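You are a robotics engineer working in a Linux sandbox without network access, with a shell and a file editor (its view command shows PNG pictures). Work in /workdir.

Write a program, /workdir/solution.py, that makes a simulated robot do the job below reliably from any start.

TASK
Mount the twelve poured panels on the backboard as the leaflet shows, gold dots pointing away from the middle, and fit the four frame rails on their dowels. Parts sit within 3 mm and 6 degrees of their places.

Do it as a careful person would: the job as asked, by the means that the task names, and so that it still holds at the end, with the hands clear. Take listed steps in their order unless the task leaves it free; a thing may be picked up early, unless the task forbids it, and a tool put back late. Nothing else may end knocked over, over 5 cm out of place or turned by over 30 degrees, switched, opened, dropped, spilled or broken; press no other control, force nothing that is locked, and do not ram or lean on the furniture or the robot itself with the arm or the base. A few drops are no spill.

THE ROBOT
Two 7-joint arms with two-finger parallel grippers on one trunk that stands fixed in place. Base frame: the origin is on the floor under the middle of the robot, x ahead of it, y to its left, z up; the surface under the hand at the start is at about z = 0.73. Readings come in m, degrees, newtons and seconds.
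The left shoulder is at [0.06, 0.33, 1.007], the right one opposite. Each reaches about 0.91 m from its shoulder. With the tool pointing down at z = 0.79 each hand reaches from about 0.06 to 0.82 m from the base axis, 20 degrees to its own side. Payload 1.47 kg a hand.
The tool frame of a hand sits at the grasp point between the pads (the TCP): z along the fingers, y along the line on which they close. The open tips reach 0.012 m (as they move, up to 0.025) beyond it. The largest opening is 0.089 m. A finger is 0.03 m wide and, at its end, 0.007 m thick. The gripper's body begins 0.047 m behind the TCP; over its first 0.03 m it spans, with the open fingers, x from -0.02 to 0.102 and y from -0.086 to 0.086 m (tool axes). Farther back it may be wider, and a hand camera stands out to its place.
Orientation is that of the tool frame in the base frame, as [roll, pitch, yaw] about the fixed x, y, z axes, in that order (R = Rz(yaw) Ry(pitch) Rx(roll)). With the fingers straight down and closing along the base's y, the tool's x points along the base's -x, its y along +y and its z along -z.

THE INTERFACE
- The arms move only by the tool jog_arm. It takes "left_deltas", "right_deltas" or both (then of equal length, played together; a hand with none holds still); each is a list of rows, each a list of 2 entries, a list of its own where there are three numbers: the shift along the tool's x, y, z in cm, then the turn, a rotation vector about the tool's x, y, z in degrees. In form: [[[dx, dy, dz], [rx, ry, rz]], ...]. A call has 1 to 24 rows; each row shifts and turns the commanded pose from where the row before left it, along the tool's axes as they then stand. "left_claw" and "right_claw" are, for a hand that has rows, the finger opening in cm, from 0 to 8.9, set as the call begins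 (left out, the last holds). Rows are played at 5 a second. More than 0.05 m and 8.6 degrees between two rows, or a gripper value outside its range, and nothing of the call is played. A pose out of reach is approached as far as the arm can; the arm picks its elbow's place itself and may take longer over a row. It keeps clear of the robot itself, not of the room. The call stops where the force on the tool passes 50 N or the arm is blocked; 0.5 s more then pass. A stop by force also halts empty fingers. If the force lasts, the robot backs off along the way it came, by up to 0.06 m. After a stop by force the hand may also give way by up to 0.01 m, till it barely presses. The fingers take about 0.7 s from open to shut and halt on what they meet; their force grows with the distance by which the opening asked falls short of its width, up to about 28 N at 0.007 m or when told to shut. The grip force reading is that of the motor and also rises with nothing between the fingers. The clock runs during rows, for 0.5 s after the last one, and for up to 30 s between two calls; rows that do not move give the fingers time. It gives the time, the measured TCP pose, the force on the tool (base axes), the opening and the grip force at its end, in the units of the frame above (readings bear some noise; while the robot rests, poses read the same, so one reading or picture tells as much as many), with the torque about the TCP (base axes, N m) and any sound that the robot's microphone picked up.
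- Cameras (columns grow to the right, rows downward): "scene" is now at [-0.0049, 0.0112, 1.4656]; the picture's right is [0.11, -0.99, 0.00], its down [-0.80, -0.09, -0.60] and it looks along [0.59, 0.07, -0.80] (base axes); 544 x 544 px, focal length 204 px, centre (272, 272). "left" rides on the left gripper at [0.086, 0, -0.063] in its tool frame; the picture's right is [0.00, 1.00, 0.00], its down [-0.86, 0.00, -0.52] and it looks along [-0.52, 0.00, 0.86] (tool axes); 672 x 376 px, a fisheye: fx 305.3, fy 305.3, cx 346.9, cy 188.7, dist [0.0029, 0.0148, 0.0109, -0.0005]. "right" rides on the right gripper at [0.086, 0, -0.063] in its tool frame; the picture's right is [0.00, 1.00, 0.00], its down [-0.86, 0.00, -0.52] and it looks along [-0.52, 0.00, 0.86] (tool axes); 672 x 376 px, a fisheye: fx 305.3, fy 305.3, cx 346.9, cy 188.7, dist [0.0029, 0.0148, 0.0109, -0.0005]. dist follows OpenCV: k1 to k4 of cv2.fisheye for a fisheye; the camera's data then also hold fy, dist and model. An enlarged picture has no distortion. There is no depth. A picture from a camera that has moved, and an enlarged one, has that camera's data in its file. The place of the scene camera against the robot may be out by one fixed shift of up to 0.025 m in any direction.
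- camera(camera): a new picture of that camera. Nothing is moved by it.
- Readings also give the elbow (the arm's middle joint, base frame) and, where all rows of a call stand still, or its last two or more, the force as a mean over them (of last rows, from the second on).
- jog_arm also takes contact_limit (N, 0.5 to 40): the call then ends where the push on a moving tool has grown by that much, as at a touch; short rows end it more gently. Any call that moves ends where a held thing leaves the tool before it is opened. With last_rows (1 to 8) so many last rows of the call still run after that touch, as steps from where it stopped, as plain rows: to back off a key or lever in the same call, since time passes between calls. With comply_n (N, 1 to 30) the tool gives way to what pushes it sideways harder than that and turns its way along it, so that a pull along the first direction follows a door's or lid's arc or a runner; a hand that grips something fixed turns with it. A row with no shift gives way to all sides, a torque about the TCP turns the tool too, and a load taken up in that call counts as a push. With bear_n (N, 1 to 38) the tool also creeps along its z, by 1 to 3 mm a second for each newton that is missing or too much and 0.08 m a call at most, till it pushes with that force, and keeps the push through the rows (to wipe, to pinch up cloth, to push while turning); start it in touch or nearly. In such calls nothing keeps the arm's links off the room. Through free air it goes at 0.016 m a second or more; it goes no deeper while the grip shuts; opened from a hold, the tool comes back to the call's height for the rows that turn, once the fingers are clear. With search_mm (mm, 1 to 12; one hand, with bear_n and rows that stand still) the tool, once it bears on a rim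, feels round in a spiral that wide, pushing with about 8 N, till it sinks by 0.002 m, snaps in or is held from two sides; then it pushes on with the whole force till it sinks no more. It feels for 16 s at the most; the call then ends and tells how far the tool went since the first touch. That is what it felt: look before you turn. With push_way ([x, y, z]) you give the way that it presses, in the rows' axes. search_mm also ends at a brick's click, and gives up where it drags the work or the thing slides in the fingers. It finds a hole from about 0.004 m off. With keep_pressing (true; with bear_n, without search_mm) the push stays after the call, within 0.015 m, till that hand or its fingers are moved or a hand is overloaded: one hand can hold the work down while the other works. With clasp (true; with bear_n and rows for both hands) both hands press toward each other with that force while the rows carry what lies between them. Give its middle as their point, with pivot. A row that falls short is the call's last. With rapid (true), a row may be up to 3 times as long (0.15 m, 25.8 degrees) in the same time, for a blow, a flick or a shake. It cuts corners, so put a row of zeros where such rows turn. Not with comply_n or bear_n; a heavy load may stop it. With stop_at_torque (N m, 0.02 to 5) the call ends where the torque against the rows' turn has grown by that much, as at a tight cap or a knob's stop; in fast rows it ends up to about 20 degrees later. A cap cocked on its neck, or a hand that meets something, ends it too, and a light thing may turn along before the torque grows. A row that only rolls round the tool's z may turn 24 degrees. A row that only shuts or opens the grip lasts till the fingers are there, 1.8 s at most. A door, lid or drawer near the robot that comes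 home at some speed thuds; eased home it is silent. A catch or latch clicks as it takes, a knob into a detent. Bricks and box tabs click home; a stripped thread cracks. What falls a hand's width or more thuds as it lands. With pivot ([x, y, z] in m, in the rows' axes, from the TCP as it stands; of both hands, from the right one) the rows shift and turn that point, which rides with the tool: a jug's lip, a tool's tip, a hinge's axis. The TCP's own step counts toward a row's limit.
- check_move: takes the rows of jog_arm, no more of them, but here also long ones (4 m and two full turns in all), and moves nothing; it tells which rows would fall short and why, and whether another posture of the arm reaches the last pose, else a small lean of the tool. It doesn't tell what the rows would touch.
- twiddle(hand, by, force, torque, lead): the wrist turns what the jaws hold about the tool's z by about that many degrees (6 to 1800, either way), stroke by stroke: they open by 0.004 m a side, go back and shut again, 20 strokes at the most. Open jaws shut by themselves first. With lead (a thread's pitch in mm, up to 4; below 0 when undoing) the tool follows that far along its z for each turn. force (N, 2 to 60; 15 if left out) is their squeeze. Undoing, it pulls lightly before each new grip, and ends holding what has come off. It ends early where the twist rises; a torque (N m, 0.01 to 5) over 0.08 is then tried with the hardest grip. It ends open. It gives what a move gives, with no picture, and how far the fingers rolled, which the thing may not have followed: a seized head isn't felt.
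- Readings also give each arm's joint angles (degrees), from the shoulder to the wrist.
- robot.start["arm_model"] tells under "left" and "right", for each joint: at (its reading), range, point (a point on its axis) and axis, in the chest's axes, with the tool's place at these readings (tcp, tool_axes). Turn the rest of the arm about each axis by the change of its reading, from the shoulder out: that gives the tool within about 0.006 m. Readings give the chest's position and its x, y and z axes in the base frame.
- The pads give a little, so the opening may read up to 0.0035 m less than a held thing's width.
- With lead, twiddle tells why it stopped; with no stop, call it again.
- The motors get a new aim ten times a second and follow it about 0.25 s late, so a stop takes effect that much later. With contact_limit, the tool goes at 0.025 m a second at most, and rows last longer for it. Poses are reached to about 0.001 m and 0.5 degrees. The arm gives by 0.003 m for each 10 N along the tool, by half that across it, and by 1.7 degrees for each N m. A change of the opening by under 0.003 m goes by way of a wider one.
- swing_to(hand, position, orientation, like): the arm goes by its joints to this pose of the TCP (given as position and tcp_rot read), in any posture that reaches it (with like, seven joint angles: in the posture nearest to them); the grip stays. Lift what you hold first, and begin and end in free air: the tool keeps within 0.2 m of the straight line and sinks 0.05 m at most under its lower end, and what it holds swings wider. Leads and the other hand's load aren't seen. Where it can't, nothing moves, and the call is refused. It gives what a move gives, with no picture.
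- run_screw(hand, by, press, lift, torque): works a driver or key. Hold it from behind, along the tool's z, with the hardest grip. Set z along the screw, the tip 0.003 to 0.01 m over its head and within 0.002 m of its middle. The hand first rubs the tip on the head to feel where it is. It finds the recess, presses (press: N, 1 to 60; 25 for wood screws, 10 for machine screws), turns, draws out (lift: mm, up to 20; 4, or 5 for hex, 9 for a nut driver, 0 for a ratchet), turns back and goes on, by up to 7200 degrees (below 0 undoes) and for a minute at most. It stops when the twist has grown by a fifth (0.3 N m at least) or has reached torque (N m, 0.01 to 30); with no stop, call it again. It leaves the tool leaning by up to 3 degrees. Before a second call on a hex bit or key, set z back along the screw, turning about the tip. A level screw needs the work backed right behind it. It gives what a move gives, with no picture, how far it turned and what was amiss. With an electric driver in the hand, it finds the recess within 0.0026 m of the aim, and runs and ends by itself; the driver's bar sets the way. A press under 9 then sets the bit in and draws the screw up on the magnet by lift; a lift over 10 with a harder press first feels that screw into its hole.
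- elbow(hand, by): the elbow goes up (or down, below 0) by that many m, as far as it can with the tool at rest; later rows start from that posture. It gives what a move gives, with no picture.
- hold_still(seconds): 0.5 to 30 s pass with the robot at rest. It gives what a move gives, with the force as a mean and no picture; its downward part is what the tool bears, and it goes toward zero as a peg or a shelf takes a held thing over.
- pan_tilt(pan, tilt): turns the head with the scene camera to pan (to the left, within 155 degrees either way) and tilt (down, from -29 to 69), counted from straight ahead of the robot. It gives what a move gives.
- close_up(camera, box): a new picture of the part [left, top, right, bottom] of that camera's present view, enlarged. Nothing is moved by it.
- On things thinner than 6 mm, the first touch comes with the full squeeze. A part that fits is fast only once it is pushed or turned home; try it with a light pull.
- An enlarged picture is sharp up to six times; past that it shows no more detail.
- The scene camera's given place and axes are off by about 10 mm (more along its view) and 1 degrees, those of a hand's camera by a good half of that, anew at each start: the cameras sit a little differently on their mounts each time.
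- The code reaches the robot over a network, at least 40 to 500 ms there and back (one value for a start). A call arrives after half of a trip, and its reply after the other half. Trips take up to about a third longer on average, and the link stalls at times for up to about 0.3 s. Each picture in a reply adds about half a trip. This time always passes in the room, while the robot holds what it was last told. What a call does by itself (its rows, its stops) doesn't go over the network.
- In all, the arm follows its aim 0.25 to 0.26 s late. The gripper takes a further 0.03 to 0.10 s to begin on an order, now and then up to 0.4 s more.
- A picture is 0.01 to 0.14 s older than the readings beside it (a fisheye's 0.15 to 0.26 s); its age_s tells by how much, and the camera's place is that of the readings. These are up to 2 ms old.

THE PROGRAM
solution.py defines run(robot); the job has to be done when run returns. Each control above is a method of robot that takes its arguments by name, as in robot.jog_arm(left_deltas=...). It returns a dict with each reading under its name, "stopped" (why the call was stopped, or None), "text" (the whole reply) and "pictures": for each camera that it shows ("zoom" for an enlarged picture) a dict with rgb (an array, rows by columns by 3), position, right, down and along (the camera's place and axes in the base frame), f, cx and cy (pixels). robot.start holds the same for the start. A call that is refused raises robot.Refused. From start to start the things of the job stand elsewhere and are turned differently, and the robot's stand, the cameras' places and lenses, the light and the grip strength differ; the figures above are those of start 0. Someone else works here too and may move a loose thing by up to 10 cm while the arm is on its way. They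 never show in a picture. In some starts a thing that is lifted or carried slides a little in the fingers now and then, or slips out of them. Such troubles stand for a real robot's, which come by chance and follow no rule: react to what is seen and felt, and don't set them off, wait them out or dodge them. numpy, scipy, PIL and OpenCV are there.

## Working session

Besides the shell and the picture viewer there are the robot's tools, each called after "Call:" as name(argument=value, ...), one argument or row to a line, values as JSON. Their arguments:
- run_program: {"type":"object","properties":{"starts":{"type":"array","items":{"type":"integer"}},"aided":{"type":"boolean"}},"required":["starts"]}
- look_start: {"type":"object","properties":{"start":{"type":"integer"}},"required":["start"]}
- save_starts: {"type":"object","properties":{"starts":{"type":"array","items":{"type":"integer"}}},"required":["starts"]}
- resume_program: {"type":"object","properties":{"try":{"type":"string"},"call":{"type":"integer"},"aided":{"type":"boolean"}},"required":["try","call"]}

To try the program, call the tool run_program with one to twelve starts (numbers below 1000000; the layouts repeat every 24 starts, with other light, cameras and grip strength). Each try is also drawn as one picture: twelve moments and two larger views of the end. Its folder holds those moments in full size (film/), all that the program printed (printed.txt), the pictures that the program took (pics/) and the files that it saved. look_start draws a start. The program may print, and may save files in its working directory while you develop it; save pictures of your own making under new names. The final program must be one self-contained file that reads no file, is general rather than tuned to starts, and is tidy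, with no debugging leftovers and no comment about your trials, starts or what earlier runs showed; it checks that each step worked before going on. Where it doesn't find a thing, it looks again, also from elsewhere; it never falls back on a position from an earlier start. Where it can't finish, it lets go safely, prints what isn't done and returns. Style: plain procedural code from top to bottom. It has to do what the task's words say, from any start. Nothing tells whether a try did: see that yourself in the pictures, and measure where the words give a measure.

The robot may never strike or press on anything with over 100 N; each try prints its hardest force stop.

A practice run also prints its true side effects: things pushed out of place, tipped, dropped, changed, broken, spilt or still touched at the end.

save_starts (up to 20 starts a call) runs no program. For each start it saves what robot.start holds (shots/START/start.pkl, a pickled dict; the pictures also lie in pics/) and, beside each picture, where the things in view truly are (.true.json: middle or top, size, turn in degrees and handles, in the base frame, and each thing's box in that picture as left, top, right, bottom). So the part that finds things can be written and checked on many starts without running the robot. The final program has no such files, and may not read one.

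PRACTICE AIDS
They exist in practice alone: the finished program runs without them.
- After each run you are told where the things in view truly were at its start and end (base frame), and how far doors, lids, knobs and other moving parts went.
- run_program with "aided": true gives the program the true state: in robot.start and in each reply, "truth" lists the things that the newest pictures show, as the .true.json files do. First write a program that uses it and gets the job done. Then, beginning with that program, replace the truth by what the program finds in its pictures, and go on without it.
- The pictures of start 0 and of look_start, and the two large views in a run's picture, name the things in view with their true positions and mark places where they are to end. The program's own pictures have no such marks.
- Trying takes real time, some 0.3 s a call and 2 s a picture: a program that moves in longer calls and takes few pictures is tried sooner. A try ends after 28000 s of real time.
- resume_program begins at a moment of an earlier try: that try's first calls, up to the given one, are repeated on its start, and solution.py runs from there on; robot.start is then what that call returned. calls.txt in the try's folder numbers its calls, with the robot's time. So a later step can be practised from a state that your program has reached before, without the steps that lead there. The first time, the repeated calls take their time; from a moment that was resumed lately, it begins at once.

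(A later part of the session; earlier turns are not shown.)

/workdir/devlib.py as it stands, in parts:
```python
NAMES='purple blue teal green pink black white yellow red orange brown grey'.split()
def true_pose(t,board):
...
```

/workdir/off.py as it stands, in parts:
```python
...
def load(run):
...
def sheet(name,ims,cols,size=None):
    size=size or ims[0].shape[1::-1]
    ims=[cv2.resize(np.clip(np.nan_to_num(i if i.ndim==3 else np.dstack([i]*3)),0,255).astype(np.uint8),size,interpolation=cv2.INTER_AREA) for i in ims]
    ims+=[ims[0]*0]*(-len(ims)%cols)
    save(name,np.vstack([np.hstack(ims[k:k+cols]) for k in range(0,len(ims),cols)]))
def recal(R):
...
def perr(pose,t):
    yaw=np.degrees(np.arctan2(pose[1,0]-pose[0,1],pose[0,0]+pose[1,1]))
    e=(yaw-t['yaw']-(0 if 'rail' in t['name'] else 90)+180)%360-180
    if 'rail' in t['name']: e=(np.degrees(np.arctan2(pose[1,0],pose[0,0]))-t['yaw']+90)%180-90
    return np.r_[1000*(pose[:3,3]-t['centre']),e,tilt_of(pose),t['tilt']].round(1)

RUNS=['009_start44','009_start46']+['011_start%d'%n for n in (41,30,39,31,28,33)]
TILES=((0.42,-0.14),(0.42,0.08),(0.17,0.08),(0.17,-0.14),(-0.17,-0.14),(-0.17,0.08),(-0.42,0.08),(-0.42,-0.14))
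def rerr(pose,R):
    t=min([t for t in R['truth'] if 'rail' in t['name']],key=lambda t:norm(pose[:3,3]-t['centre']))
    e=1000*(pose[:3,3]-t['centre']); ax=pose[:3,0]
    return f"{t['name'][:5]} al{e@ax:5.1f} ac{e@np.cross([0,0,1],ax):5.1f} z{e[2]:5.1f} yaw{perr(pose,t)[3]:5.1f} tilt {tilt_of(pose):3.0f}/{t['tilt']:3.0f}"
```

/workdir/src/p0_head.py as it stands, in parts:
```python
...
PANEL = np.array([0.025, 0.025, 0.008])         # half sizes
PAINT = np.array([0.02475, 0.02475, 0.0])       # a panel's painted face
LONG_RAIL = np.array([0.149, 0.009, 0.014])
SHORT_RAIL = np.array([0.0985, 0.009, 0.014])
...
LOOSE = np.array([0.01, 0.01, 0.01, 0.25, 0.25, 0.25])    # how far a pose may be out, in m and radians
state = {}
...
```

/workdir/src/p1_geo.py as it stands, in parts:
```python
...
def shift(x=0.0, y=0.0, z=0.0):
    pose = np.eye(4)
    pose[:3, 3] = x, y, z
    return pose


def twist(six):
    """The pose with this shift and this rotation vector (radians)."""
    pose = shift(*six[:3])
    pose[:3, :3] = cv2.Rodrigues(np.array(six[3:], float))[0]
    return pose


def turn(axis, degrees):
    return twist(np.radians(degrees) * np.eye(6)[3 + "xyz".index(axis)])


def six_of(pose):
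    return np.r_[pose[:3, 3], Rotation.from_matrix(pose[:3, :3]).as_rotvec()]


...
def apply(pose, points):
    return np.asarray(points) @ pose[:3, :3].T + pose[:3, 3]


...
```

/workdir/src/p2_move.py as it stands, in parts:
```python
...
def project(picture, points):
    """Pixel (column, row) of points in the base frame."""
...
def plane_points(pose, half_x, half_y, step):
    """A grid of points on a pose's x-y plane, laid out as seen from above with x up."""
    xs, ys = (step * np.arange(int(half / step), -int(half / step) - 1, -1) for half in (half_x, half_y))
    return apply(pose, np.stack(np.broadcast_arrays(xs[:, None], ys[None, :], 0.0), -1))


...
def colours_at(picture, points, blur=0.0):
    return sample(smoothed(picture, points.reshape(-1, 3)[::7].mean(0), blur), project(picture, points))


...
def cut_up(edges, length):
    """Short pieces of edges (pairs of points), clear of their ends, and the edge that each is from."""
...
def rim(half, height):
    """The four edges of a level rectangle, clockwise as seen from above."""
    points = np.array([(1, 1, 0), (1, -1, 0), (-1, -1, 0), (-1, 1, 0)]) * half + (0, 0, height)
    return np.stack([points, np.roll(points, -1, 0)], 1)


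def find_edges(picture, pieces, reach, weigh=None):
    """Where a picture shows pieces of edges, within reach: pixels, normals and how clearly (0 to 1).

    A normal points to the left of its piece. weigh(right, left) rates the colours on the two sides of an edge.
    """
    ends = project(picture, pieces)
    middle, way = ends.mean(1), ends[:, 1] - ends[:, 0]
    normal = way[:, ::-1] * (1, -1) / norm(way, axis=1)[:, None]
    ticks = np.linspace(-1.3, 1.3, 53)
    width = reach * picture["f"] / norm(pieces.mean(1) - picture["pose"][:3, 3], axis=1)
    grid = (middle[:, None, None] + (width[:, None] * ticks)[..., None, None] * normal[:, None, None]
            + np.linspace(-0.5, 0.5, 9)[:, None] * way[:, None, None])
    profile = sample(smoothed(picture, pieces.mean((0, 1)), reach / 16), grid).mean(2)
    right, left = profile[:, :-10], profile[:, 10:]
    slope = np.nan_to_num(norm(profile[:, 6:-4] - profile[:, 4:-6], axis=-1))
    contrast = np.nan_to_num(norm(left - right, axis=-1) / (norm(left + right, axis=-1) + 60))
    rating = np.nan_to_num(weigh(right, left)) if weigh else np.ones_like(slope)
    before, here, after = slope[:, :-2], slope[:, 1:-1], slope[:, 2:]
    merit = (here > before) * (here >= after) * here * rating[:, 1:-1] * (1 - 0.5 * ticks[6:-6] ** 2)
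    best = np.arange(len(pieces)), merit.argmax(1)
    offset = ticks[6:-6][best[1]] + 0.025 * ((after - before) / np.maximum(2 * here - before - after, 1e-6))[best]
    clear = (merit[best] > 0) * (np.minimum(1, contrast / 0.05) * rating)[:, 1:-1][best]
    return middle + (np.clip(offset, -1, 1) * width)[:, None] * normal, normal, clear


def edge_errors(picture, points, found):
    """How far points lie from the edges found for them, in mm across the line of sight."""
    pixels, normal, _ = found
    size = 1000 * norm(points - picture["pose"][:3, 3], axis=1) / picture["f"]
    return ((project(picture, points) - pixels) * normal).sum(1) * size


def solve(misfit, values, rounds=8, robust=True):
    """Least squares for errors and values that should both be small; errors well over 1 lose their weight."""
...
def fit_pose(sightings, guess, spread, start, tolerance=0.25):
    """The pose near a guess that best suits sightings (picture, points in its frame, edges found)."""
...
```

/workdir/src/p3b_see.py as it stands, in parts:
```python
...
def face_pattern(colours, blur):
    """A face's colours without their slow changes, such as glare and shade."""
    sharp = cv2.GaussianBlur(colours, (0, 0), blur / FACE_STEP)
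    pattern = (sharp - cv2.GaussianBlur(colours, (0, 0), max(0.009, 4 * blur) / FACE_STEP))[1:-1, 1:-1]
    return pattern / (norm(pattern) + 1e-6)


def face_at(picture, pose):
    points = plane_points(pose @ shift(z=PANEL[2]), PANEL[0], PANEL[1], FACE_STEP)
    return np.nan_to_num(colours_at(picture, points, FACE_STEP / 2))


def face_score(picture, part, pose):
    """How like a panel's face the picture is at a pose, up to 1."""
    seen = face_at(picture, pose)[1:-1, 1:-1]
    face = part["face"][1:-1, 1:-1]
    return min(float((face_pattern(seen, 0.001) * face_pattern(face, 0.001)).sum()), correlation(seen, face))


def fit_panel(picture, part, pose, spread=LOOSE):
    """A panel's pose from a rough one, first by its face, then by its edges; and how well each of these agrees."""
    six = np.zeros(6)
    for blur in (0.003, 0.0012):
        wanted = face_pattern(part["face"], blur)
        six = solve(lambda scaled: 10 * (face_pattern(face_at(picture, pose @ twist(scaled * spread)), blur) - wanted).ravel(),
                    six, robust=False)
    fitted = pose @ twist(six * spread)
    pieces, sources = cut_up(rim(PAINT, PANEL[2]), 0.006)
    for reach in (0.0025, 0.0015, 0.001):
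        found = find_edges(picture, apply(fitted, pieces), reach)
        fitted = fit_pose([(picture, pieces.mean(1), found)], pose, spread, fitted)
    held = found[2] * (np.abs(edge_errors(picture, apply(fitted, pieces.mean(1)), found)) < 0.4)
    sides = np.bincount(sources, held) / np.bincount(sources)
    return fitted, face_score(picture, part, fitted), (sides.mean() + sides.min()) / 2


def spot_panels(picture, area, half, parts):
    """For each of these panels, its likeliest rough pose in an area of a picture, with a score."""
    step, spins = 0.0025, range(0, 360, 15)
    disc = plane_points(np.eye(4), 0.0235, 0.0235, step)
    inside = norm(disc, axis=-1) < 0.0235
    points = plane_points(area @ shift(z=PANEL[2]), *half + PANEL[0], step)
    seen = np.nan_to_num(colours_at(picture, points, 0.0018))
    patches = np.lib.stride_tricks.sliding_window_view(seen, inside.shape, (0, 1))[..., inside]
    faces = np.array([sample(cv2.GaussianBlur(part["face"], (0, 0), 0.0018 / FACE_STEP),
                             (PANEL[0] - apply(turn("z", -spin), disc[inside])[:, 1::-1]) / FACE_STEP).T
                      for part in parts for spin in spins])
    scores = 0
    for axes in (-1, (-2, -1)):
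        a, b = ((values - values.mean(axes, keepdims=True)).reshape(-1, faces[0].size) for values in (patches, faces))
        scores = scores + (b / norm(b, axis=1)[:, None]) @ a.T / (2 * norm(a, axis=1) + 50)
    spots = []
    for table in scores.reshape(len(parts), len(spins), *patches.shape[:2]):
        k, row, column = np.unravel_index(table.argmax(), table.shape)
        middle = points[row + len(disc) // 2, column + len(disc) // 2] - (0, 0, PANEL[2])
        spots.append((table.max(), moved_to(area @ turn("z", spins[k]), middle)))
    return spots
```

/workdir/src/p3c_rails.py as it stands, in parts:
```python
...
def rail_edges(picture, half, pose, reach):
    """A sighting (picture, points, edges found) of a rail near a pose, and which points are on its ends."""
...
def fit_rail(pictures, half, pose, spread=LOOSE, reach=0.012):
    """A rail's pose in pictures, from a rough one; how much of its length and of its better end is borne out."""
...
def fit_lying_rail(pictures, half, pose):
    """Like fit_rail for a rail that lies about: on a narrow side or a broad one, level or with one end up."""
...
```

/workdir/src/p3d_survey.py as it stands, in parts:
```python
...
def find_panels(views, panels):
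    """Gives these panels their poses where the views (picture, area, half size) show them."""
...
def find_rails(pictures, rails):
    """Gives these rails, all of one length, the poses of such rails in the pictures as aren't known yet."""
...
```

View /workdir/v/a.png

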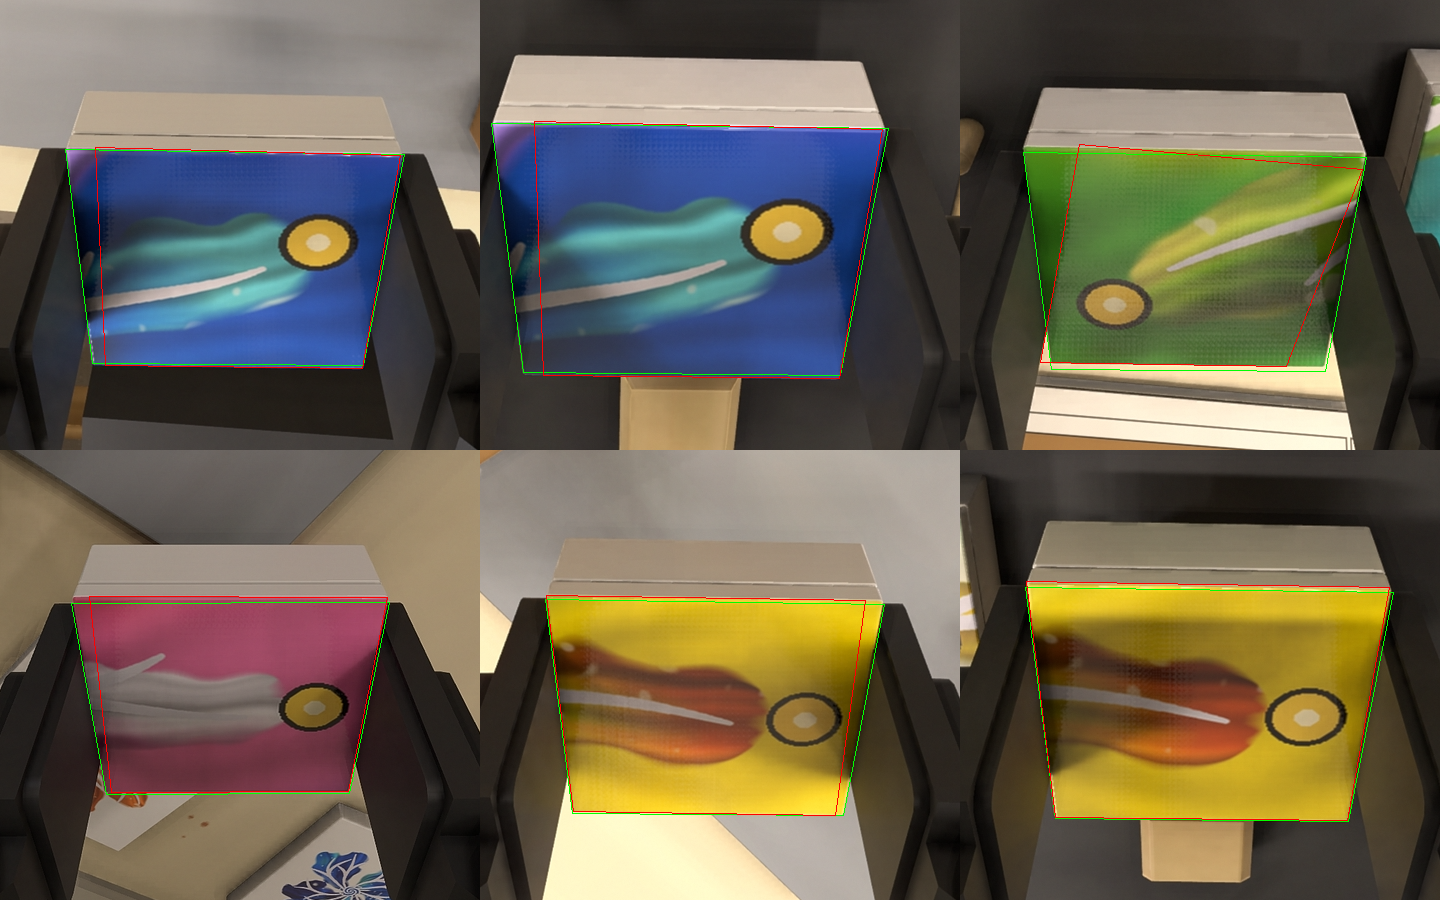

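```bash
cd /workdir && export OMP_NUM_THREADS=1 OPENBLAS_NUM_THREADS=1 && cat > t1.py <<'E'
exec(open('off.py').read())
ims=[]
for run,ks in (('012_start24',(100,108,125,103)),('012_start27',(122,126,101,119))):
    R=load(run); P=R['pics']
    for k in ks:
        im=P[k]['rgb'].copy(); cv2.putText(im,str(k),(10,40),0,1.2,(255,255,0),2); ims.append(im)
sheet('a',ims,4,(400,400))
E
python t1.py
```

```text
(no output)
```

View /workdir/v/a.png

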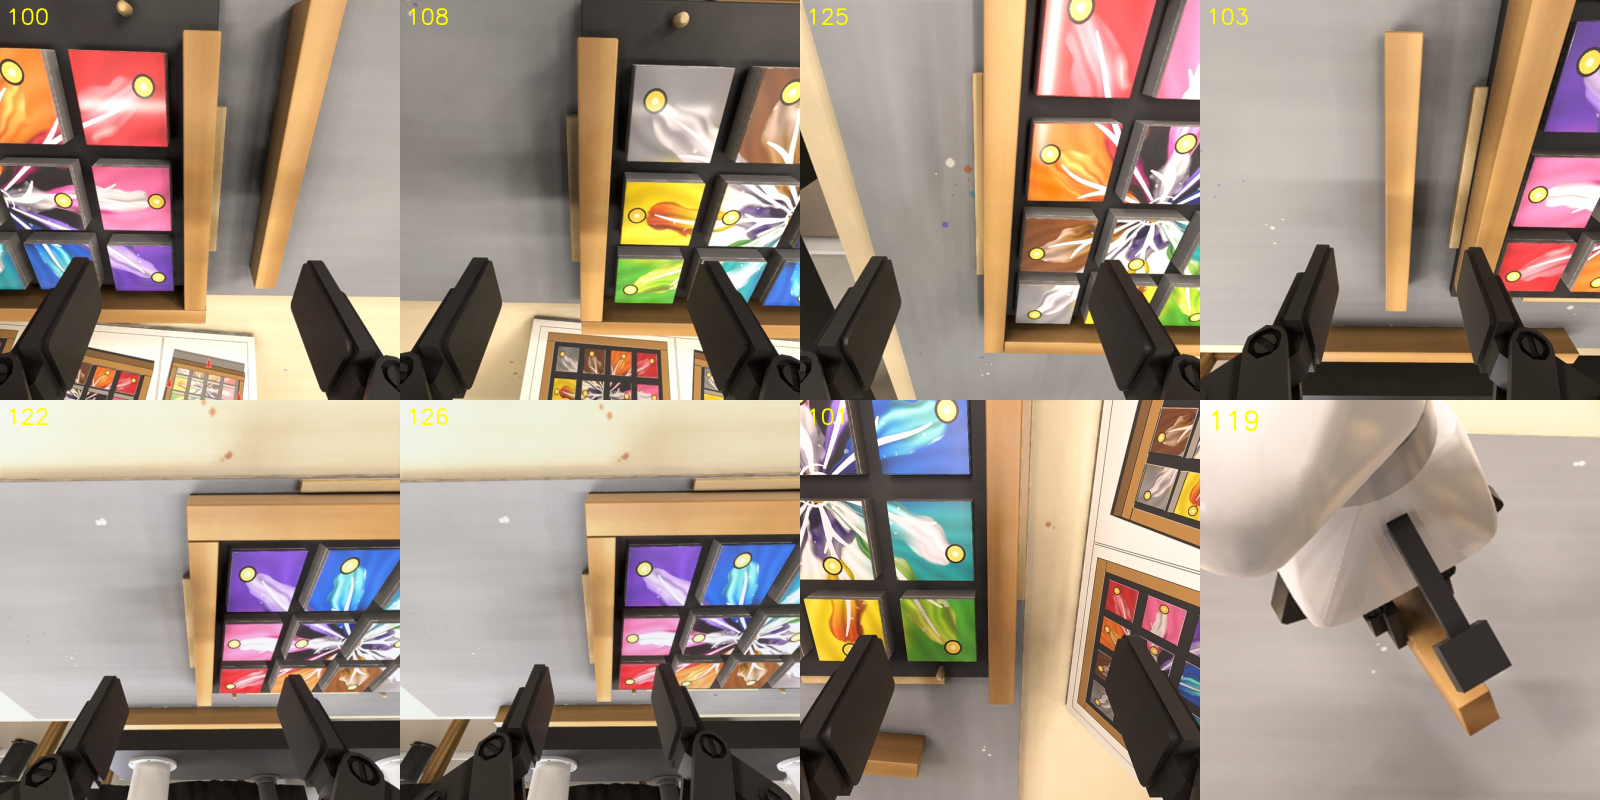

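```bash
cd /workdir && export OMP_NUM_THREADS=1 OPENBLAS_NUM_THREADS=1 && cat >> off.py <<'E'
def draw_rail(p,half,pose,reach=0.0015):
    im=p['rgb'].copy(); _,pts,found=rail_edges(p,half,pose,reach)
    e=np.abs(edge_errors(p,apply(pose,pts),found))
    for u,v,c,x in zip(project(p,apply(pose,pts)),found[0],found[2],e):
        cv2.circle(im,tuple(u.round().astype(int)),3,(0,255,0) if c>0.5 and x<0.7 else (255,0,0) if c<=0.5 else (0,0,255),-1)
    return im
E
cat > t1.py <<'E'
exec(open('off.py').read())
ims=[]
for run,ks in (('012_start24',((108,SHORT_RAIL,0,-0.14),(125,LONG_RAIL,-0.108,0))),('012_start27',((122,SHORT_RAIL,0,0.14),))):
    R=load(run); P=R['pics']
    for k,half,x,y in ks:
        place=state['board']@shift(x,y,half[2])@turn('z',90*(half is LONG_RAIL))
        pose,s,e=fit_rail([P[k]],half,place,LOOSE/20,0.005); print(s,e,six_of(inv(place)@pose),apply(inv(pose),P[k]['pose'][:3,3]))
        ims.append(draw_rail(P[k],half,pose))
sheet('a',ims,3,(560,560))
E
python t1.py
```

```text
0.31543628557992653 0.16482008496920267 [-0.0002  0.0004 -0.0001 -0.0036 -0.0014 -0.0002] [-0.0917 -0.0005  0.1453]
0.3593360587776599 0.41587241490681964 [ 0.     -0.0003  0.0001  0.0009 -0.005   0.0018] [0.0896 0.0025 0.1471]
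0.2779168269896331 0.4207388025633057 [ 0.0009  0.0007 -0.0003 -0.0041  0.0131 -0.0014] [0.1378 0.0002 0.136 ]
```

View /workdir/v/a.png

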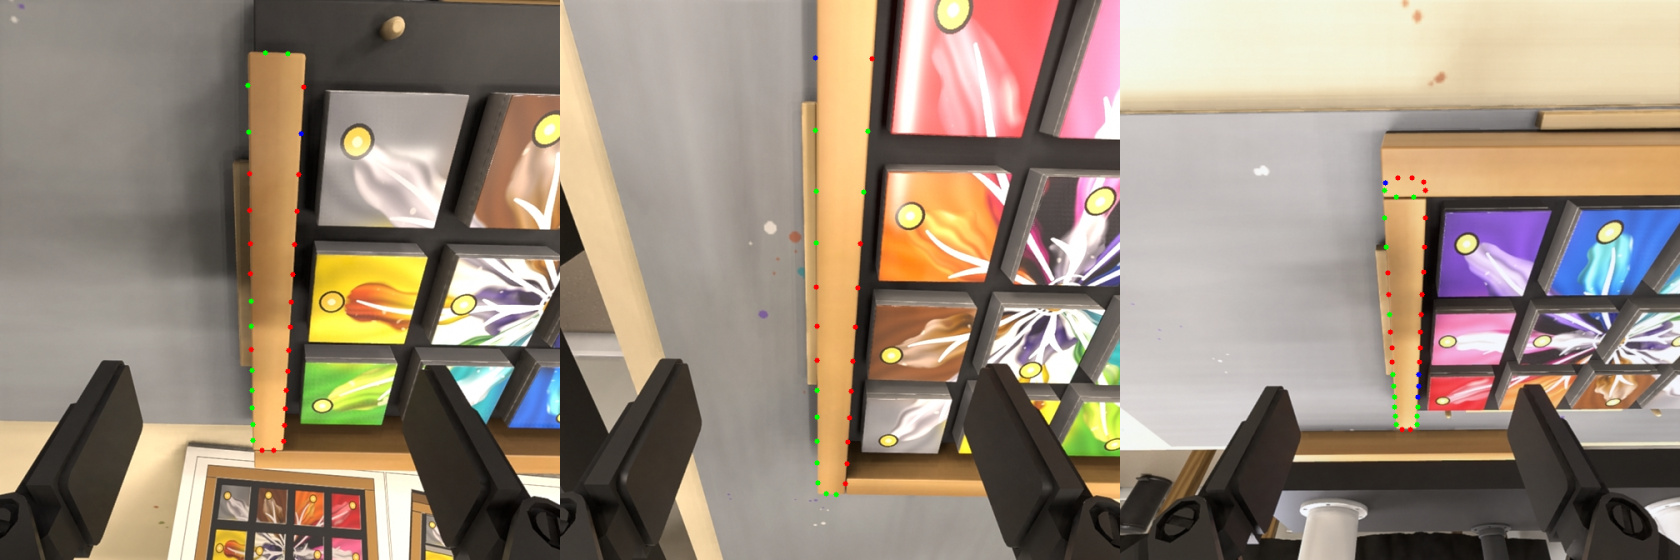

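```bash
cd /workdir && export OMP_NUM_THREADS=1 OPENBLAS_NUM_THREADS=1 && ls *.py && cat ds.py | head -60 && cat devlib.py
```

```text
cal_off.py
cal_off2.py
dbg.py
devlib.py
ds.py
ex1.py
ex2.py
ex3.py
geo.py
lib0.py
mn.py
mock.py
mont.py
off.py
plantest.py
rec.py
solution.py
summ.py
t.py
t1.py
t2.py
def run(robot):
    t0=time.time()
    try:
        REC['truth']=things=truth_list(robot.start)
        begin(robot)
        calibrate()
        print('board',np.round(six_of(state['board']),4).tolist(),'t',state['reply']['clock'],round(time.time()-t0),len(REC['pics']))
        REC['tag']='leaflet'
        read_leaflet(); REC['faces']=[p['face'] for p in state['parts']]
        print('leaflet',np.round(six_of(inv(state['board'])@state['furniture']['leaflet'][0]),3).tolist())
        B=state['board']; F=state['furniture']; fake_world(things,B); state['furniture']=F
        REC['tag']='survey'
        for y,x in ((0.42,-0.14),(0.42,0.08),(0.17,0.08),(0.17,-0.14),(-0.17,-0.14),(-0.17,0.08),(-0.42,0.08),(-0.42,-0.14)):
            pts=apply(B@shift(x,y,0),corners(np.array([0.13,0.17,0])))
            if look('left' if y>0 else 'right',pts,0.4) is None: print('nosv',x,y)
        for part in sorted(state['parts'],key=lambda p:p['pose'][1,3]):
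            REC['tag']=part['name']
            hand='left' if part['pose'][1,3]>B[1,3] else 'right'
            if is_panel(part):
                plan=plan_move(part,part['pose'],[(0,part['pose'])])
                if not plan: print('noplan',part['name']); continue
                hand=plan['hand']; work_with(hand)
                try: travel(hand,hover_pose(plan['take']))
                except Trouble as e: print(part['name'],e); continue
                set_fingers(hand,plan['opening'])
                snap(hand,apply(part['pose'],corners(PANEL+0.05)))
            else:
                pts=apply(part['pose'],corners(part['half']+0.015))
                for side in (-1,1):
                    ax=np.cross([0,0,1],part['pose'][:3,0])*side
                    def pref(poses):
                        s=(poses@state['mount'][hand])[:,:3,3]-part['pose'][:3,3]
                        return 8*(s@ax/norm(s,axis=1)-0.5)**2
                    if look(hand,pts,0.22,pref) is None: print('norailview')
        print('t',state['reply']['clock'],round(time.time()-t0))
    finally: dump()
NAMES='purple blue teal green pink black white yellow red orange brown grey'.split()
def true_pose(t,board):
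    T=shift(*t['centre']); rail='rail' in t['name']
    if t['tilt']>80 and rail: return T@turn('z',t['yaw'])@turn('x',90)
    R=turn('z',t['yaw']+(0 if rail else 90))
    if t['tilt']:
        x,y=np.array(t['centre'][:2])-board[:2,3]
        ex=np.array([x-0.115,y-0.44,-y-0.44,-x-0.225]); w=np.exp(ex/0.004); w/=w.sum()
        d=np.array([w[0]-w[3],w[1]-w[2],0]); d/=norm(d)
        if rail: d=R[:3,0]*np.sign(R[:3,0]@d)
        R=twist(np.r_[0,0,0,np.cross([0,0,1],d)*np.radians(t['tilt'])])@R
    return T@R
def fake_world(things,board):
    state['board']=board
    state['furniture']={'table':(board@shift(0.1,0,-0.021-0.2),np.array([0.36,0.6,0.2])),
      'mat':(board@shift(-0.055,0,-0.0155),np.array([0.17,0.44,0.0055])),
      'board':(board@shift(z=-0.005),BOARD),
      'leaflet':(board@shift(0.15,0,-0.021)@turn('y',25)@shift(0.05,0,0.12),np.array([0.05,0.21,0.12])),
      'wall':(board@shift(y=-1.13),np.array([2,0.5,2]))}
    parts=[]
    for n in NAMES:
        t=[t for t in things if t['name'].startswith(n)][0]
        parts.append({'name':n,'half':PANEL,'pose':true_pose(t,board)})
    for t in things:
        if 'rail' in t['name']: parts.append({'name':t['name'].split()[0],'half':LONG_RAIL if 'long' in t['name'] else SHORT_RAIL,'pose':true_pose(t,board)})
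    state['parts']=parts
def things_of(s):
    import json
    th={}
    for c in ['scene','left','right']:
        for t in json.load(open(f'/workdir/shots/{s%24}/pics/000_{c}.true.json'))['things']: th[(t['name'],tuple(t['centre']))]=t
    return list(th.values())
def describe(part,plan):
    g=plan['grip']; lean=np.degrees(np.arcsin(g[2,0]))
    roll=apart(plan['take'],part['pose']@g)[1]
    return f"{plan['hand'][0]}{plan['cost']:.1f}"+(f" l{lean:.0f}" if abs(lean)>1 else '')+(f" r{roll:.0f}" if roll>1 else '')+(f" s{tilt_of(plan['goal']):.0f}" if tilt_of(plan['goal'])>1 else '')+('' if plan['final'] else ' REST')
```

```bash
cd /workdir && export OMP_NUM_THREADS=1 OPENBLAS_NUM_THREADS=1 && cat > reg.py <<'E'
exec(open('off.py').read())
BO=pickle.load(open('boards.pkl','rb'))
def one(run):
    R=load(run); P=R['pics']; out=[]
    m=recal(R); b=np.array(BO[R['n']%24]).ravel()
    out.append(f"{run} cal {m:.2f} board {((state['board'][:2,3]-b[:2])*1000).round(1)} z {state['board'][2,3]*1000-751:.1f}")
    state['parts']=[dict(name=n,half=PANEL,face=f,pose=None) for n,f in zip(NAMES,R['faces'])]+[dict(name=n,half=h,pose=None) for n,h in [('long',LONG_RAIL),('short',SHORT_RAIL)]*2]
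    S=[p for p in P if p['tag']=='survey']
    views=[(p,state['board']@shift(x,y,-0.002),np.array([0.13,0.17])) for p,(y,x) in zip(S,TILES)]
    find_panels(views,state['parts'][:12])
    for h in (LONG_RAIL,SHORT_RAIL): find_rails(S,[p for p in state['parts'] if p['half'] is h])
    E=[];H=[];Q=[]
    for part in state['parts'][:12]:
        t=[t for t in R['truth'] if t['name'].startswith(part['name'])][0]
        if part['pose'] is None: out.append('  MISSING '+part['name']); continue
        E.append(perr(part['pose'],t)[:4])
        for p in P:
            if p['tag']==part['name']:
                pose,f,e=fit_panel(p,part,part['pose']); er=perr(pose,t); H.append(np.r_[er[:4],er[4]-er[5]]); Q.append((f,e))
    out.append(f"  survey max {np.abs(E).max(0)} hover max {np.abs(H).max(0).round(1)} rms {np.sqrt(np.mean(np.square(H),0)).round(1)} minq {np.min(Q,0).round(2)}")
    for part in state['parts'][12:]:
        if part['pose'] is None: out.append('  MISSING '+part['name']); continue
        c=part['pose'][:3,3]
        V=[p for p in P if p['tag']==part['name']]
        V=min([V[k:k+2] for k in range(0,len(V),2)],key=lambda v:sum(norm(project(p,c)-(p['cx'],p['cy'])) for p in v))
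        pose,s,e=max(fit_lying_rail(V,part['half'],part['pose']),fit_rail(V,part['half'],part['pose'],LOOSE/10,0.006),key=lambda f:f[1]+0.3*f[2])
        pose=fit_rail(V,part['half'],pose,LOOSE/10,0.002)[0]
        out.append('  '+rerr(part['pose'],R)+' | '+rerr(pose,R)+f' {s:.2f} {e:.2f}')
    return '\n'.join(out)
if __name__=='__main__':
    import multiprocessing as mp
    with mp.Pool(2) as pool: print('\n'.join(pool.map(one,RUNS)))
E
time python reg.py > reg0.txt; cat reg0.txt
```

```text
009_start44 cal 0.08 board [ 0.1 -0.4] z 0.3
  MISSING yellow
  survey max [1.4 0.8 6.9 1.2] hover max [1.5 0.9 0.9 1.3 3.5] rms [0.7 0.5 0.7 0.5 1.8] minq [0.78 0.72]
  long  al -0.3 ac  0.2 z -1.1 yaw -0.2 tilt   0/  0 | long  al -1.1 ac  0.2 z  0.4 yaw -0.1 tilt   0/  0 0.93 0.85
  short al -0.8 ac -1.1 z  0.1 yaw  0.5 tilt  90/ 90 | short al -1.3 ac -0.4 z  1.2 yaw  0.1 tilt  89/ 90 0.84 0.89
  long  al -0.1 ac  0.3 z -0.1 yaw -0.3 tilt   0/  0 | long  al  1.1 ac  0.1 z  1.0 yaw -0.3 tilt   0/  0 0.92 0.89
  short al  0.0 ac -0.6 z -0.6 yaw -0.0 tilt   1/  0 | short al  0.4 ac -0.2 z -0.2 yaw -0.2 tilt   0/  0 0.97 0.84
009_start46 cal 0.11 board [-0.1 -0.4] z 1.1
  survey max [ 2.1  3.4 10.3  0.9] hover max [0.9 0.9 2.3 0.6 1.1] rms [0.5 0.5 1.5 0.3 0.8] minq [0.85 0.67]
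  long  al -0.0 ac  0.6 z  0.5 yaw  0.1 tilt   0/  0 | long  al -0.9 ac  0.3 z  0.7 yaw -0.0 tilt   0/  0 0.96 0.82
  short al -0.3 ac  0.1 z  0.8 yaw -0.0 tilt   1/  0 | short al  0.6 ac -0.0 z  1.3 yaw  0.0 tilt   1/  0 0.94 0.89
  long  al -0.5 ac  0.5 z -0.0 yaw -0.2 tilt   0/  0 | long  al -0.3 ac  0.0 z  0.1 yaw -0.1 tilt   0/  0 0.92 0.74
  short al  0.2 ac -0.5 z  1.0 yaw -0.4 tilt  90/ 90 | short al  0.2 ac -0.0 z  1.1 yaw -0.3 tilt  89/ 90 0.89 0.80
011_start41 cal 0.09 board [ 0.3 -0.3] z -0.9
  MISSING orange
  survey max [2.2 2.9 8.1 1.1] hover max [0.6 1.2 1.6 0.9 4.4] rms [0.4 0.5 0.9 0.5 1.9] minq [0.71 0.75]
  long  al  0.5 ac -0.0 z -1.6 yaw  0.1 tilt   0/  0 | long  al  0.2 ac  0.1 z -1.1 yaw -0.1 tilt   0/  0 0.95 0.83
  short al  0.1 ac -0.5 z -1.1 yaw  0.5 tilt   0/  0 | short al -0.6 ac -0.4 z -0.5 yaw  0.4 tilt   0/  0 0.86 0.89
  long  al  0.2 ac  0.1 z -1.0 yaw -0.8 tilt  90/ 90 | long  al -1.4 ac  0.9 z -2.0 yaw -0.7 tilt  90/ 90 0.54 0.61
  short al  0.1 ac  0.2 z -1.2 yaw -0.1 tilt   0/  0 | short al  0.2 ac -0.2 z -1.3 yaw -0.1 tilt   1/  0 0.92 0.82
011_start30 cal 0.15 board [ 0.  -0.1] z 0.9
  survey max [2.2 1.5 8.8 1. ] hover max [0.5 0.9 1.5 0.8 2. ] rms [0.3 0.5 0.8 0.5 1. ] minq [0.8  0.84]
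  long  al  0.1 ac  0.5 z -0.4 yaw  0.1 tilt   0/  0 | long  al -0.9 ac  0.1 z  0.7 yaw  0.0 tilt   0/  0 0.95 0.85
  short al -0.3 ac -0.4 z  1.3 yaw -0.2 tilt   0/  0 | short al  0.4 ac -0.2 z  0.7 yaw -0.1 tilt   1/  0 0.94 0.84
  long  al -0.4 ac -0.2 z -0.1 yaw -0.0 tilt   0/  0 | long  al  0.2 ac  0.2 z  0.3 yaw  0.0 tilt   0/  0 0.96 0.82
  MISSING short
011_start39 cal 0.13 board [ 0.  -0.2] z 0.5
  survey max [0.9 0.8 3.7 0.6] hover max [ 3.4  5.2  1.2  6.4 43.2] rms [ 1.3  1.6  0.8  1.9 12.5] minq [-0.28  0.02]
  long  al -0.3 ac  0.5 z -0.7 yaw -0.1 tilt   0/  0 | long  al -0.2 ac  0.2 z -0.6 yaw -0.0 tilt   0/  0 0.94 0.73
  short al  0.5 ac  0.5 z -0.2 yaw  0.4 tilt   0/  0 | short al  0.1 ac  0.0 z -0.5 yaw  0.2 tilt   0/  0 0.98 0.89
  long  al -0.3 ac  0.6 z  0.4 yaw -0.0 tilt   1/  0 | long  al -0.2 ac  0.1 z  0.5 yaw  0.2 tilt   0/  0 0.85 0.76
  short al -0.3 ac -0.2 z  0.2 yaw -0.1 tilt   0/  0 | short al  0.0 ac -0.1 z -0.3 yaw -0.1 tilt   0/  0 0.98 0.89
011_start31 cal 0.07 board [ 0.  -0.1] z 0.9
  survey max [ 1.4  3.1 10.3  1.1] hover max [1.2 1.1 1.6 1.1 3.4] rms [0.8 0.7 1.2 0.5 1.3] minq [0.84 0.81]
  long  al  0.6 ac  0.9 z  0.6 yaw -0.1 tilt   0/  0 | long  al  0.1 ac  0.4 z  0.4 yaw -0.3 tilt   0/  0 0.91 0.78
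  short al  0.1 ac  0.1 z  0.5 yaw  0.3 tilt   0/  0 | short al -0.1 ac  0.3 z -0.1 yaw  0.2 tilt   0/  0 0.90 0.82
  long  al  0.1 ac  0.2 z -0.2 yaw -0.2 tilt   0/  0 | long  al -0.4 ac  0.1 z -0.2 yaw -0.2 tilt   0/  0 0.91 0.77
  short al  0.1 ac  0.0 z  1.2 yaw  0.3 tilt   1/  0 | short al -0.0 ac -0.0 z  0.3 yaw  0.4 tilt   1/  0 0.96 0.89
011_start28 cal 0.09 board [ 0.2 -0.2] z 0.7
  survey max [2.4 1.8 7.4 0.8] hover max [1.3 0.8 1.7 0.8 3.4] rms [0.6 0.4 1.  0.4 1.4] minq [0.75 0.72]
  long  al -0.5 ac  0.3 z  0.2 yaw  0.5 tilt   0/  0 | long  al  1.0 ac  0.0 z  0.8 yaw  0.5 tilt   0/  0 0.91 0.88
  short al  0.4 ac -0.0 z -0.2 yaw -0.1 tilt   0/  0 | short al -0.4 ac -0.1 z  0.4 yaw -0.2 tilt   0/  0 0.98 0.87
  long  al  0.3 ac  0.4 z -1.0 yaw  0.1 tilt   0/  0 | long  al  0.5 ac  0.1 z  0.3 yaw -0.2 tilt   0/  0 0.87 0.79
  short al  0.3 ac -0.1 z  0.3 yaw -0.1 tilt   1/  0 | short al -0.6 ac -0.1 z  0.5 yaw -0.1 tilt   0/  0 0.95 0.89
011_start33 cal 0.11 board [ 0.  -0.2] z 0.1
  MISSING yellow
  survey max [4.7 1.2 8.3 1.2] hover max [0.7 0.7 0.9 1.1 1.6] rms [0.4 0.3 0.4 0.6 0.8] minq [0.69 0.77]
  long  al  0.2 ac  0.3 z -0.9 yaw -0.0 tilt   0/  0 | long  al -0.3 ac  0.3 z -0.2 yaw -0.0 tilt   0/  0 0.93 0.64
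  short al -0.0 ac -0.0 z -0.3 yaw -0.1 tilt   1/  0 | short al  0.3 ac -0.4 z  0.0 yaw -0.0 tilt   0/  0 0.98 0.89
  long  al -0.6 ac  0.3 z -1.0 yaw -0.1 tilt   0/  0 | long  al  0.5 ac -0.2 z -0.0 yaw -0.1 tilt   0/  0 0.94 0.84
  short al  0.0 ac  0.6 z -1.0 yaw  0.4 tilt   1/  0 | short al -0.4 ac  0.4 z  0.2 yaw  0.3 tilt   0/  0 0.98 0.81
real	3m41.160s
user	6m5.745s
sys	0m47.588s
```

```bash
cd /workdir && export OMP_NUM_THREADS=1 OPENBLAS_NUM_THREADS=1 && python - <<'E'
import re
s=open('src/p2_move.py').read()
s=s.replace('''    width = reach * picture["f"] / norm(pieces.mean(1) - picture["pose"][:3, 3], axis=1)
''','''    span = reach * picture["f"] / norm(pieces.mean(1) - picture["pose"][:3, 3], axis=1)
    width = np.maximum(span, 10)
''')
s=s.replace('''    merit = (here > before) * (here >= after) * here * rating[:, 1:-1] * (1 - 0.5 * ticks[6:-6] ** 2)
''','''    nearness = 1 - 0.5 * (ticks[6:-6] * (width / span)[:, None]) ** 2
    merit = (here > before) * (here >= after) * here * rating[:, 1:-1] * nearness
''')
open('src/p2_move.py','w').write(s)
s=open('src/p3b_see.py').read()
old=s[s.index('def fit_panel('):s.index('def spot_panels(')]
new='''def fit_panel_edges(picture, part, pose, spread, start):
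    pieces, sources = cut_up(rim(PAINT, PANEL[2]), 0.006)
    for reach in (0.0025, 0.0015, 0.001):
        found = find_edges(picture, apply(start, pieces), reach)
        start = fit_pose([(picture, pieces.mean(1), found)], pose, spread, start)
    held = found[2] * (np.abs(edge_errors(picture, apply(start, pieces.mean(1)), found)) < 0.4)
    sides = np.bincount(sources, held) / np.bincount(sources)
    return start, face_score(picture, part, start), (sides.mean() + sides.min()) / 2


def fit_panel(picture, part, pose, spread=LOOSE):
    """A panel's pose from a rough one, by its face and its edges; and how well each of these agrees."""
    six, starts = np.zeros(6), [pose]
    for blur in (0.003, 0.0012):
        wanted = face_pattern(part["face"], blur)
        six = solve(lambda scaled: 10 * (face_pattern(face_at(picture, pose @ twist(scaled * spread)), blur) - wanted).ravel(),
                    six, robust=False)
        starts.append(pose @ twist(six * spread))
    return max((fit_panel_edges(picture, part, pose, spread, start) for start in starts), key=lambda fit: fit[1] + 2 * fit[2])


'''
s=s.replace(old,new)
open('src/p3b_see.py','w').write(s)
E
time python reg.py > reg1.txt; cat reg1.txt | cut -c1-150
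```

```text
009_start44 cal 0.08 board [ 0.1 -0.4] z 0.2
  MISSING yellow
  survey max [3.3 1.4 7.6 1. ] hover max [1.2 0.9 1.  1.3 3.9] rms [0.6 0.5 0.7 0.4 1.7] minq [0.75 0.79]
  long  al -0.4 ac  0.2 z -1.0 yaw -0.2 tilt   0/  0 | long  al -1.1 ac  0.1 z  0.5 yaw -0.1 tilt   0/  0 0.90 0.89
  short al -0.7 ac -1.2 z -0.5 yaw  0.3 tilt  90/ 90 | short al -1.2 ac -0.4 z  1.1 yaw  0.1 tilt  89/ 90 0.86 0.89
  long  al -0.2 ac  0.3 z -0.1 yaw -0.3 tilt   0/  0 | long  al  1.1 ac  0.0 z  0.9 yaw -0.3 tilt   0/  0 0.91 0.89
  short al  0.2 ac -0.6 z -0.5 yaw -0.1 tilt   1/  0 | short al  0.4 ac -0.2 z -0.1 yaw -0.2 tilt   0/  0 0.98 0.83
009_start46 cal 0.11 board [-0.1 -0.4] z 1.0
  survey max [ 2.3  3.3 10.   0.7] hover max [1.  0.8 2.  0.7 1.2] rms [0.5 0.5 1.3 0.3 0.7] minq [0.85 0.82]
  long  al  0.1 ac  0.6 z  0.4 yaw  0.1 tilt   1/  0 | long  al -1.2 ac  0.2 z  0.9 yaw -0.0 tilt   0/  0 0.95 0.89
  short al -0.2 ac  0.1 z  0.8 yaw -0.1 tilt   1/  0 | short al  0.6 ac -0.1 z  1.2 yaw -0.0 tilt   1/  0 0.92 0.89
  long  al -0.4 ac  0.6 z -0.1 yaw -0.2 tilt   0/  0 | long  al -0.3 ac -0.0 z  0.1 yaw -0.1 tilt   0/  0 0.98 0.86
  short al  0.4 ac -0.7 z  0.2 yaw -0.4 tilt  89/ 90 | short al  0.3 ac  0.4 z  1.0 yaw -0.3 tilt  91/ 90 0.96 0.89
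011_start41 cal 0.08 board [ 0.2 -0.3] z -0.8
  MISSING orange
  survey max [1.9 2.6 7.5 1. ] hover max [0.7 0.7 1.5 0.8 2.3] rms [0.4 0.4 0.8 0.5 0.9] minq [0.71 0.75]
  long  al  0.6 ac  0.0 z -1.7 yaw  0.0 tilt   0/  0 | long  al  0.4 ac  0.0 z -1.0 yaw -0.1 tilt   0/  0 0.96 0.89
  short al  0.1 ac  0.2 z -1.1 yaw -0.1 tilt   0/  0 | short al  0.1 ac -0.2 z -1.1 yaw -0.1 tilt   1/  0 0.92 0.84
  long  al -0.2 ac  0.2 z -1.4 yaw -0.8 tilt  90/ 90 | long  al -0.4 ac  0.5 z -1.5 yaw -0.6 tilt  90/ 90 0.69 0.89
  short al  0.1 ac -0.3 z -1.0 yaw  0.4 tilt   0/  0 | short al -0.6 ac -0.4 z -0.5 yaw  0.4 tilt   1/  0 0.92 0.89
011_start30 cal 0.14 board [ 0.  -0.1] z 0.9
  survey max [1.5 1.3 8.7 1. ] hover max [0.4 0.9 1.5 0.8 1.4] rms [0.3 0.5 0.9 0.4 0.8] minq [0.8 0.7]
  long  al  0.1 ac  0.6 z -0.4 yaw  0.1 tilt   0/  0 | long  al -1.0 ac  0.1 z  0.8 yaw  0.0 tilt   0/  0 0.91 0.89
  short al -0.0 ac  0.2 z  0.9 yaw -0.2 tilt   0/  0 | short al  0.3 ac -0.2 z  0.8 yaw -0.0 tilt   1/  0 0.93 0.88
  long  al -0.4 ac -0.2 z -0.1 yaw -0.0 tilt   0/  0 | long  al  0.0 ac  0.1 z  0.5 yaw  0.0 tilt   0/  0 0.97 0.89
  short al -2.1 ac -3.6 z -6.2 yaw -0.1 tilt   1/  8 | short al -0.2 ac  0.4 z  0.4 yaw  0.5 tilt   7/  8 0.97 0.86
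011_start39 cal 0.11 board [ 0.  -0.2] z 0.4
  survey max [0.9 1.  5.2 0.5] hover max [ 4.2  6.3  7.4 19.5 14.6] rms [1.4 1.9 2.2 5.6 4.3] minq [-0.19  0.13]
  long  al -0.3 ac  0.5 z -0.8 yaw -0.1 tilt   0/  0 | long  al -0.3 ac  0.1 z -0.7 yaw -0.0 tilt   0/  0 0.96 0.89
  short al  0.4 ac  0.4 z -0.1 yaw  0.4 tilt   0/  0 | short al  0.1 ac  0.0 z -0.5 yaw  0.2 tilt   0/  0 0.99 0.89
  long  al -0.2 ac  0.6 z  0.4 yaw  0.0 tilt   1/  0 | long  al -1.0 ac  0.1 z  0.1 yaw  0.3 tilt   0/  0 0.88 0.83
  short al -0.3 ac -0.2 z -0.2 yaw  0.0 tilt   0/  0 | short al  0.1 ac -0.2 z -0.4 yaw -0.0 tilt   0/  0 0.99 0.89
011_start31 cal 0.07 board [ 0.  -0.1] z 0.8
  survey max [ 2.5  1.2 12.8  1. ] hover max [1.2 1.1 1.5 0.9 4.8] rms [0.7 0.6 1.1 0.5 1.5] minq [0.85 0.83]
  long  al  0.5 ac  0.9 z  0.5 yaw -0.1 tilt   0/  0 | long  al  0.1 ac  0.4 z  0.2 yaw -0.3 tilt   0/  0 0.93 0.88
  short al  0.3 ac  0.0 z  0.1 yaw  0.2 tilt   0/  0 | short al -0.1 ac  0.3 z -0.1 yaw  0.2 tilt   0/  0 0.95 0.87
  long  al  0.0 ac  0.2 z -0.4 yaw -0.2 tilt   0/  0 | long  al -0.5 ac  0.1 z -0.2 yaw -0.2 tilt   0/  0 0.93 0.89
  short al  0.7 ac -0.3 z  0.0 yaw  0.4 tilt   1/  0 | short al  0.0 ac -0.0 z  0.2 yaw  0.4 tilt   0/  0 0.96 0.89
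011_start28 cal 0.07 board [ 0.2 -0.2] z 0.6
  survey max [2.9 1.7 7.3 0.7] hover max [1.5 0.8 1.6 0.7 3.8] rms [0.6 0.4 1.  0.4 1.3] minq [0.76 0.64]
  long  al  0.3 ac  0.4 z -0.3 yaw  0.7 tilt   1/  0 | long  al  0.9 ac  0.0 z  0.6 yaw  0.5 tilt   0/  0 0.92 0.89
  short al  0.4 ac -0.0 z -0.5 yaw -0.2 tilt   0/  0 | short al  0.2 ac -0.1 z  0.3 yaw -0.1 tilt   0/  0 0.98 0.89
  long  al  0.6 ac  1.5 z -4.1 yaw  0.3 tilt   1/  0 | long  al  0.4 ac  0.1 z  0.1 yaw -0.1 tilt   0/  0 0.95 0.89
  short al  0.3 ac  0.1 z  0.3 yaw -0.1 tilt   1/  0 | short al  0.4 ac -0.2 z  0.5 yaw -0.1 tilt   0/  0 0.93 0.89
011_start33 cal 0.11 board [ 0.1 -0.2] z 0.1
  MISSING yellow
  survey max [4.7 1.9 8.2 1.2] hover max [0.8 0.6 0.8 1.  0.9] rms [0.4 0.3 0.4 0.5 0.5] minq [0.69 0.78]
  long  al -0.6 ac  0.3 z -1.1 yaw -0.1 tilt   0/  0 | long  al -1.2 ac -0.1 z  0.2 yaw -0.1 tilt   0/  0 0.92 0.89
  short al  0.4 ac  1.1 z -5.9 yaw -0.1 tilt   3/  0 | short al -0.5 ac  0.4 z  0.3 yaw  0.3 tilt   0/  0 0.98 0.82
  long  al  0.2 ac  0.4 z -0.9 yaw -0.0 tilt   0/  0 | long  al -0.3 ac  0.3 z -0.2 yaw -0.1 tilt   0/  0 0.94 0.63
  short al  0.1 ac -0.1 z -0.2 yaw -0.1 tilt   1/  0 | short al -0.7 ac -0.3 z  0.1 yaw -0.1 tilt   0/  0 0.95 0.89
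real	3m57.418s
user	6m23.068s
sys	1m11.182s
```

```bash
cd /workdir && export OMP_NUM_THREADS=1 OPENBLAS_NUM_THREADS=1 && cat > t1.py <<'E'
exec(open('off.py').read())
ims=[]
for run,name in (('009_start44','yellow'),('011_start41','orange'),('011_start33','yellow')):
    R=load(run); P=R['pics']; recal(R)
    parts=[dict(name=n,half=PANEL,face=f,pose=None) for n,f in zip(NAMES,R['faces'])]
    part=parts[NAMES.index(name)]
    t=[t for t in R['truth'] if t['name'].startswith(name)][0]; T=true_pose(t,state['board'])
    S=[p for p in P if p['tag']=='survey']
    ims.append(part['face'])
    n=0
    for p,(y,x) in zip(S,TILES):
        area=state['board']@shift(x,y,-0.002)
        if np.all(np.abs(apply(inv(area),T[:3,3])[:2])<(0.13,0.17)):
            (s,rough),=spot_panels(p,area,np.array([0.13,0.17]),[part])
            pose,f,e=fit_panel(p,part,rough)
            print(run,name,t['centre'],t['tilt'],round(s,2),perr(rough,t),round(f,2),round(e,2),perr(pose,t),[round(x,2) for x in fit_panel(p,part,T)[1:]])
            if n<2: ims.append(colours_at(p,plane_points(T@shift(z=0.008),0.04,0.04,0.0005))); n+=1
    ims+=[ims[0]*0]*(2-n)
sheet('a',ims,9,(170,170))
E
python t1.py
```

```text
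009_start44 yellow [0.705, 0.404, 0.749] 0 0.6 [-106.   198.1    0.2   17.9    0.     0. ] 0.32 0.03 [-105.   199.5   -0.    14.9    5.9    0. ] [0.6, np.float64(1.0)]
011_start41 orange [0.753, -0.156, 0.749] 0 0.6 [ 71.8  -4.6  -0.8 177.9   0.    0. ] 0.16 0.09 [  81.1    4.1    2.7 -168.7    1.7    0. ] [0.58, np.float64(0.92)]
011_start41 orange [0.753, -0.156, 0.749] 0 0.6 [ 74.3 -17.1  -0.8 177.9   0.    0. ] 0.22 0.02 [ 92.8 -21.2   2.9 178.9   1.4   0. ] [0.18, np.float64(0.33)]
011_start33 yellow [0.748, 0.306, 0.738] 0 0.6 [-147.4  223.8   11.1   24.9    0.     0. ] 0.33 0.02 [-148.4  222.9   10.9   22.8    6.8    0. ] [0.22, np.float64(0.31)]
011_start33 yellow [0.748, 0.306, 0.738] 0 0.58 [-0.2 -1.4 11.1 -5.1  0.   0. ] 0.6 0.94 [ 0.1 -0.6  1.2 -0.4  0.5  0. ] [0.6, np.float64(0.94)]
```

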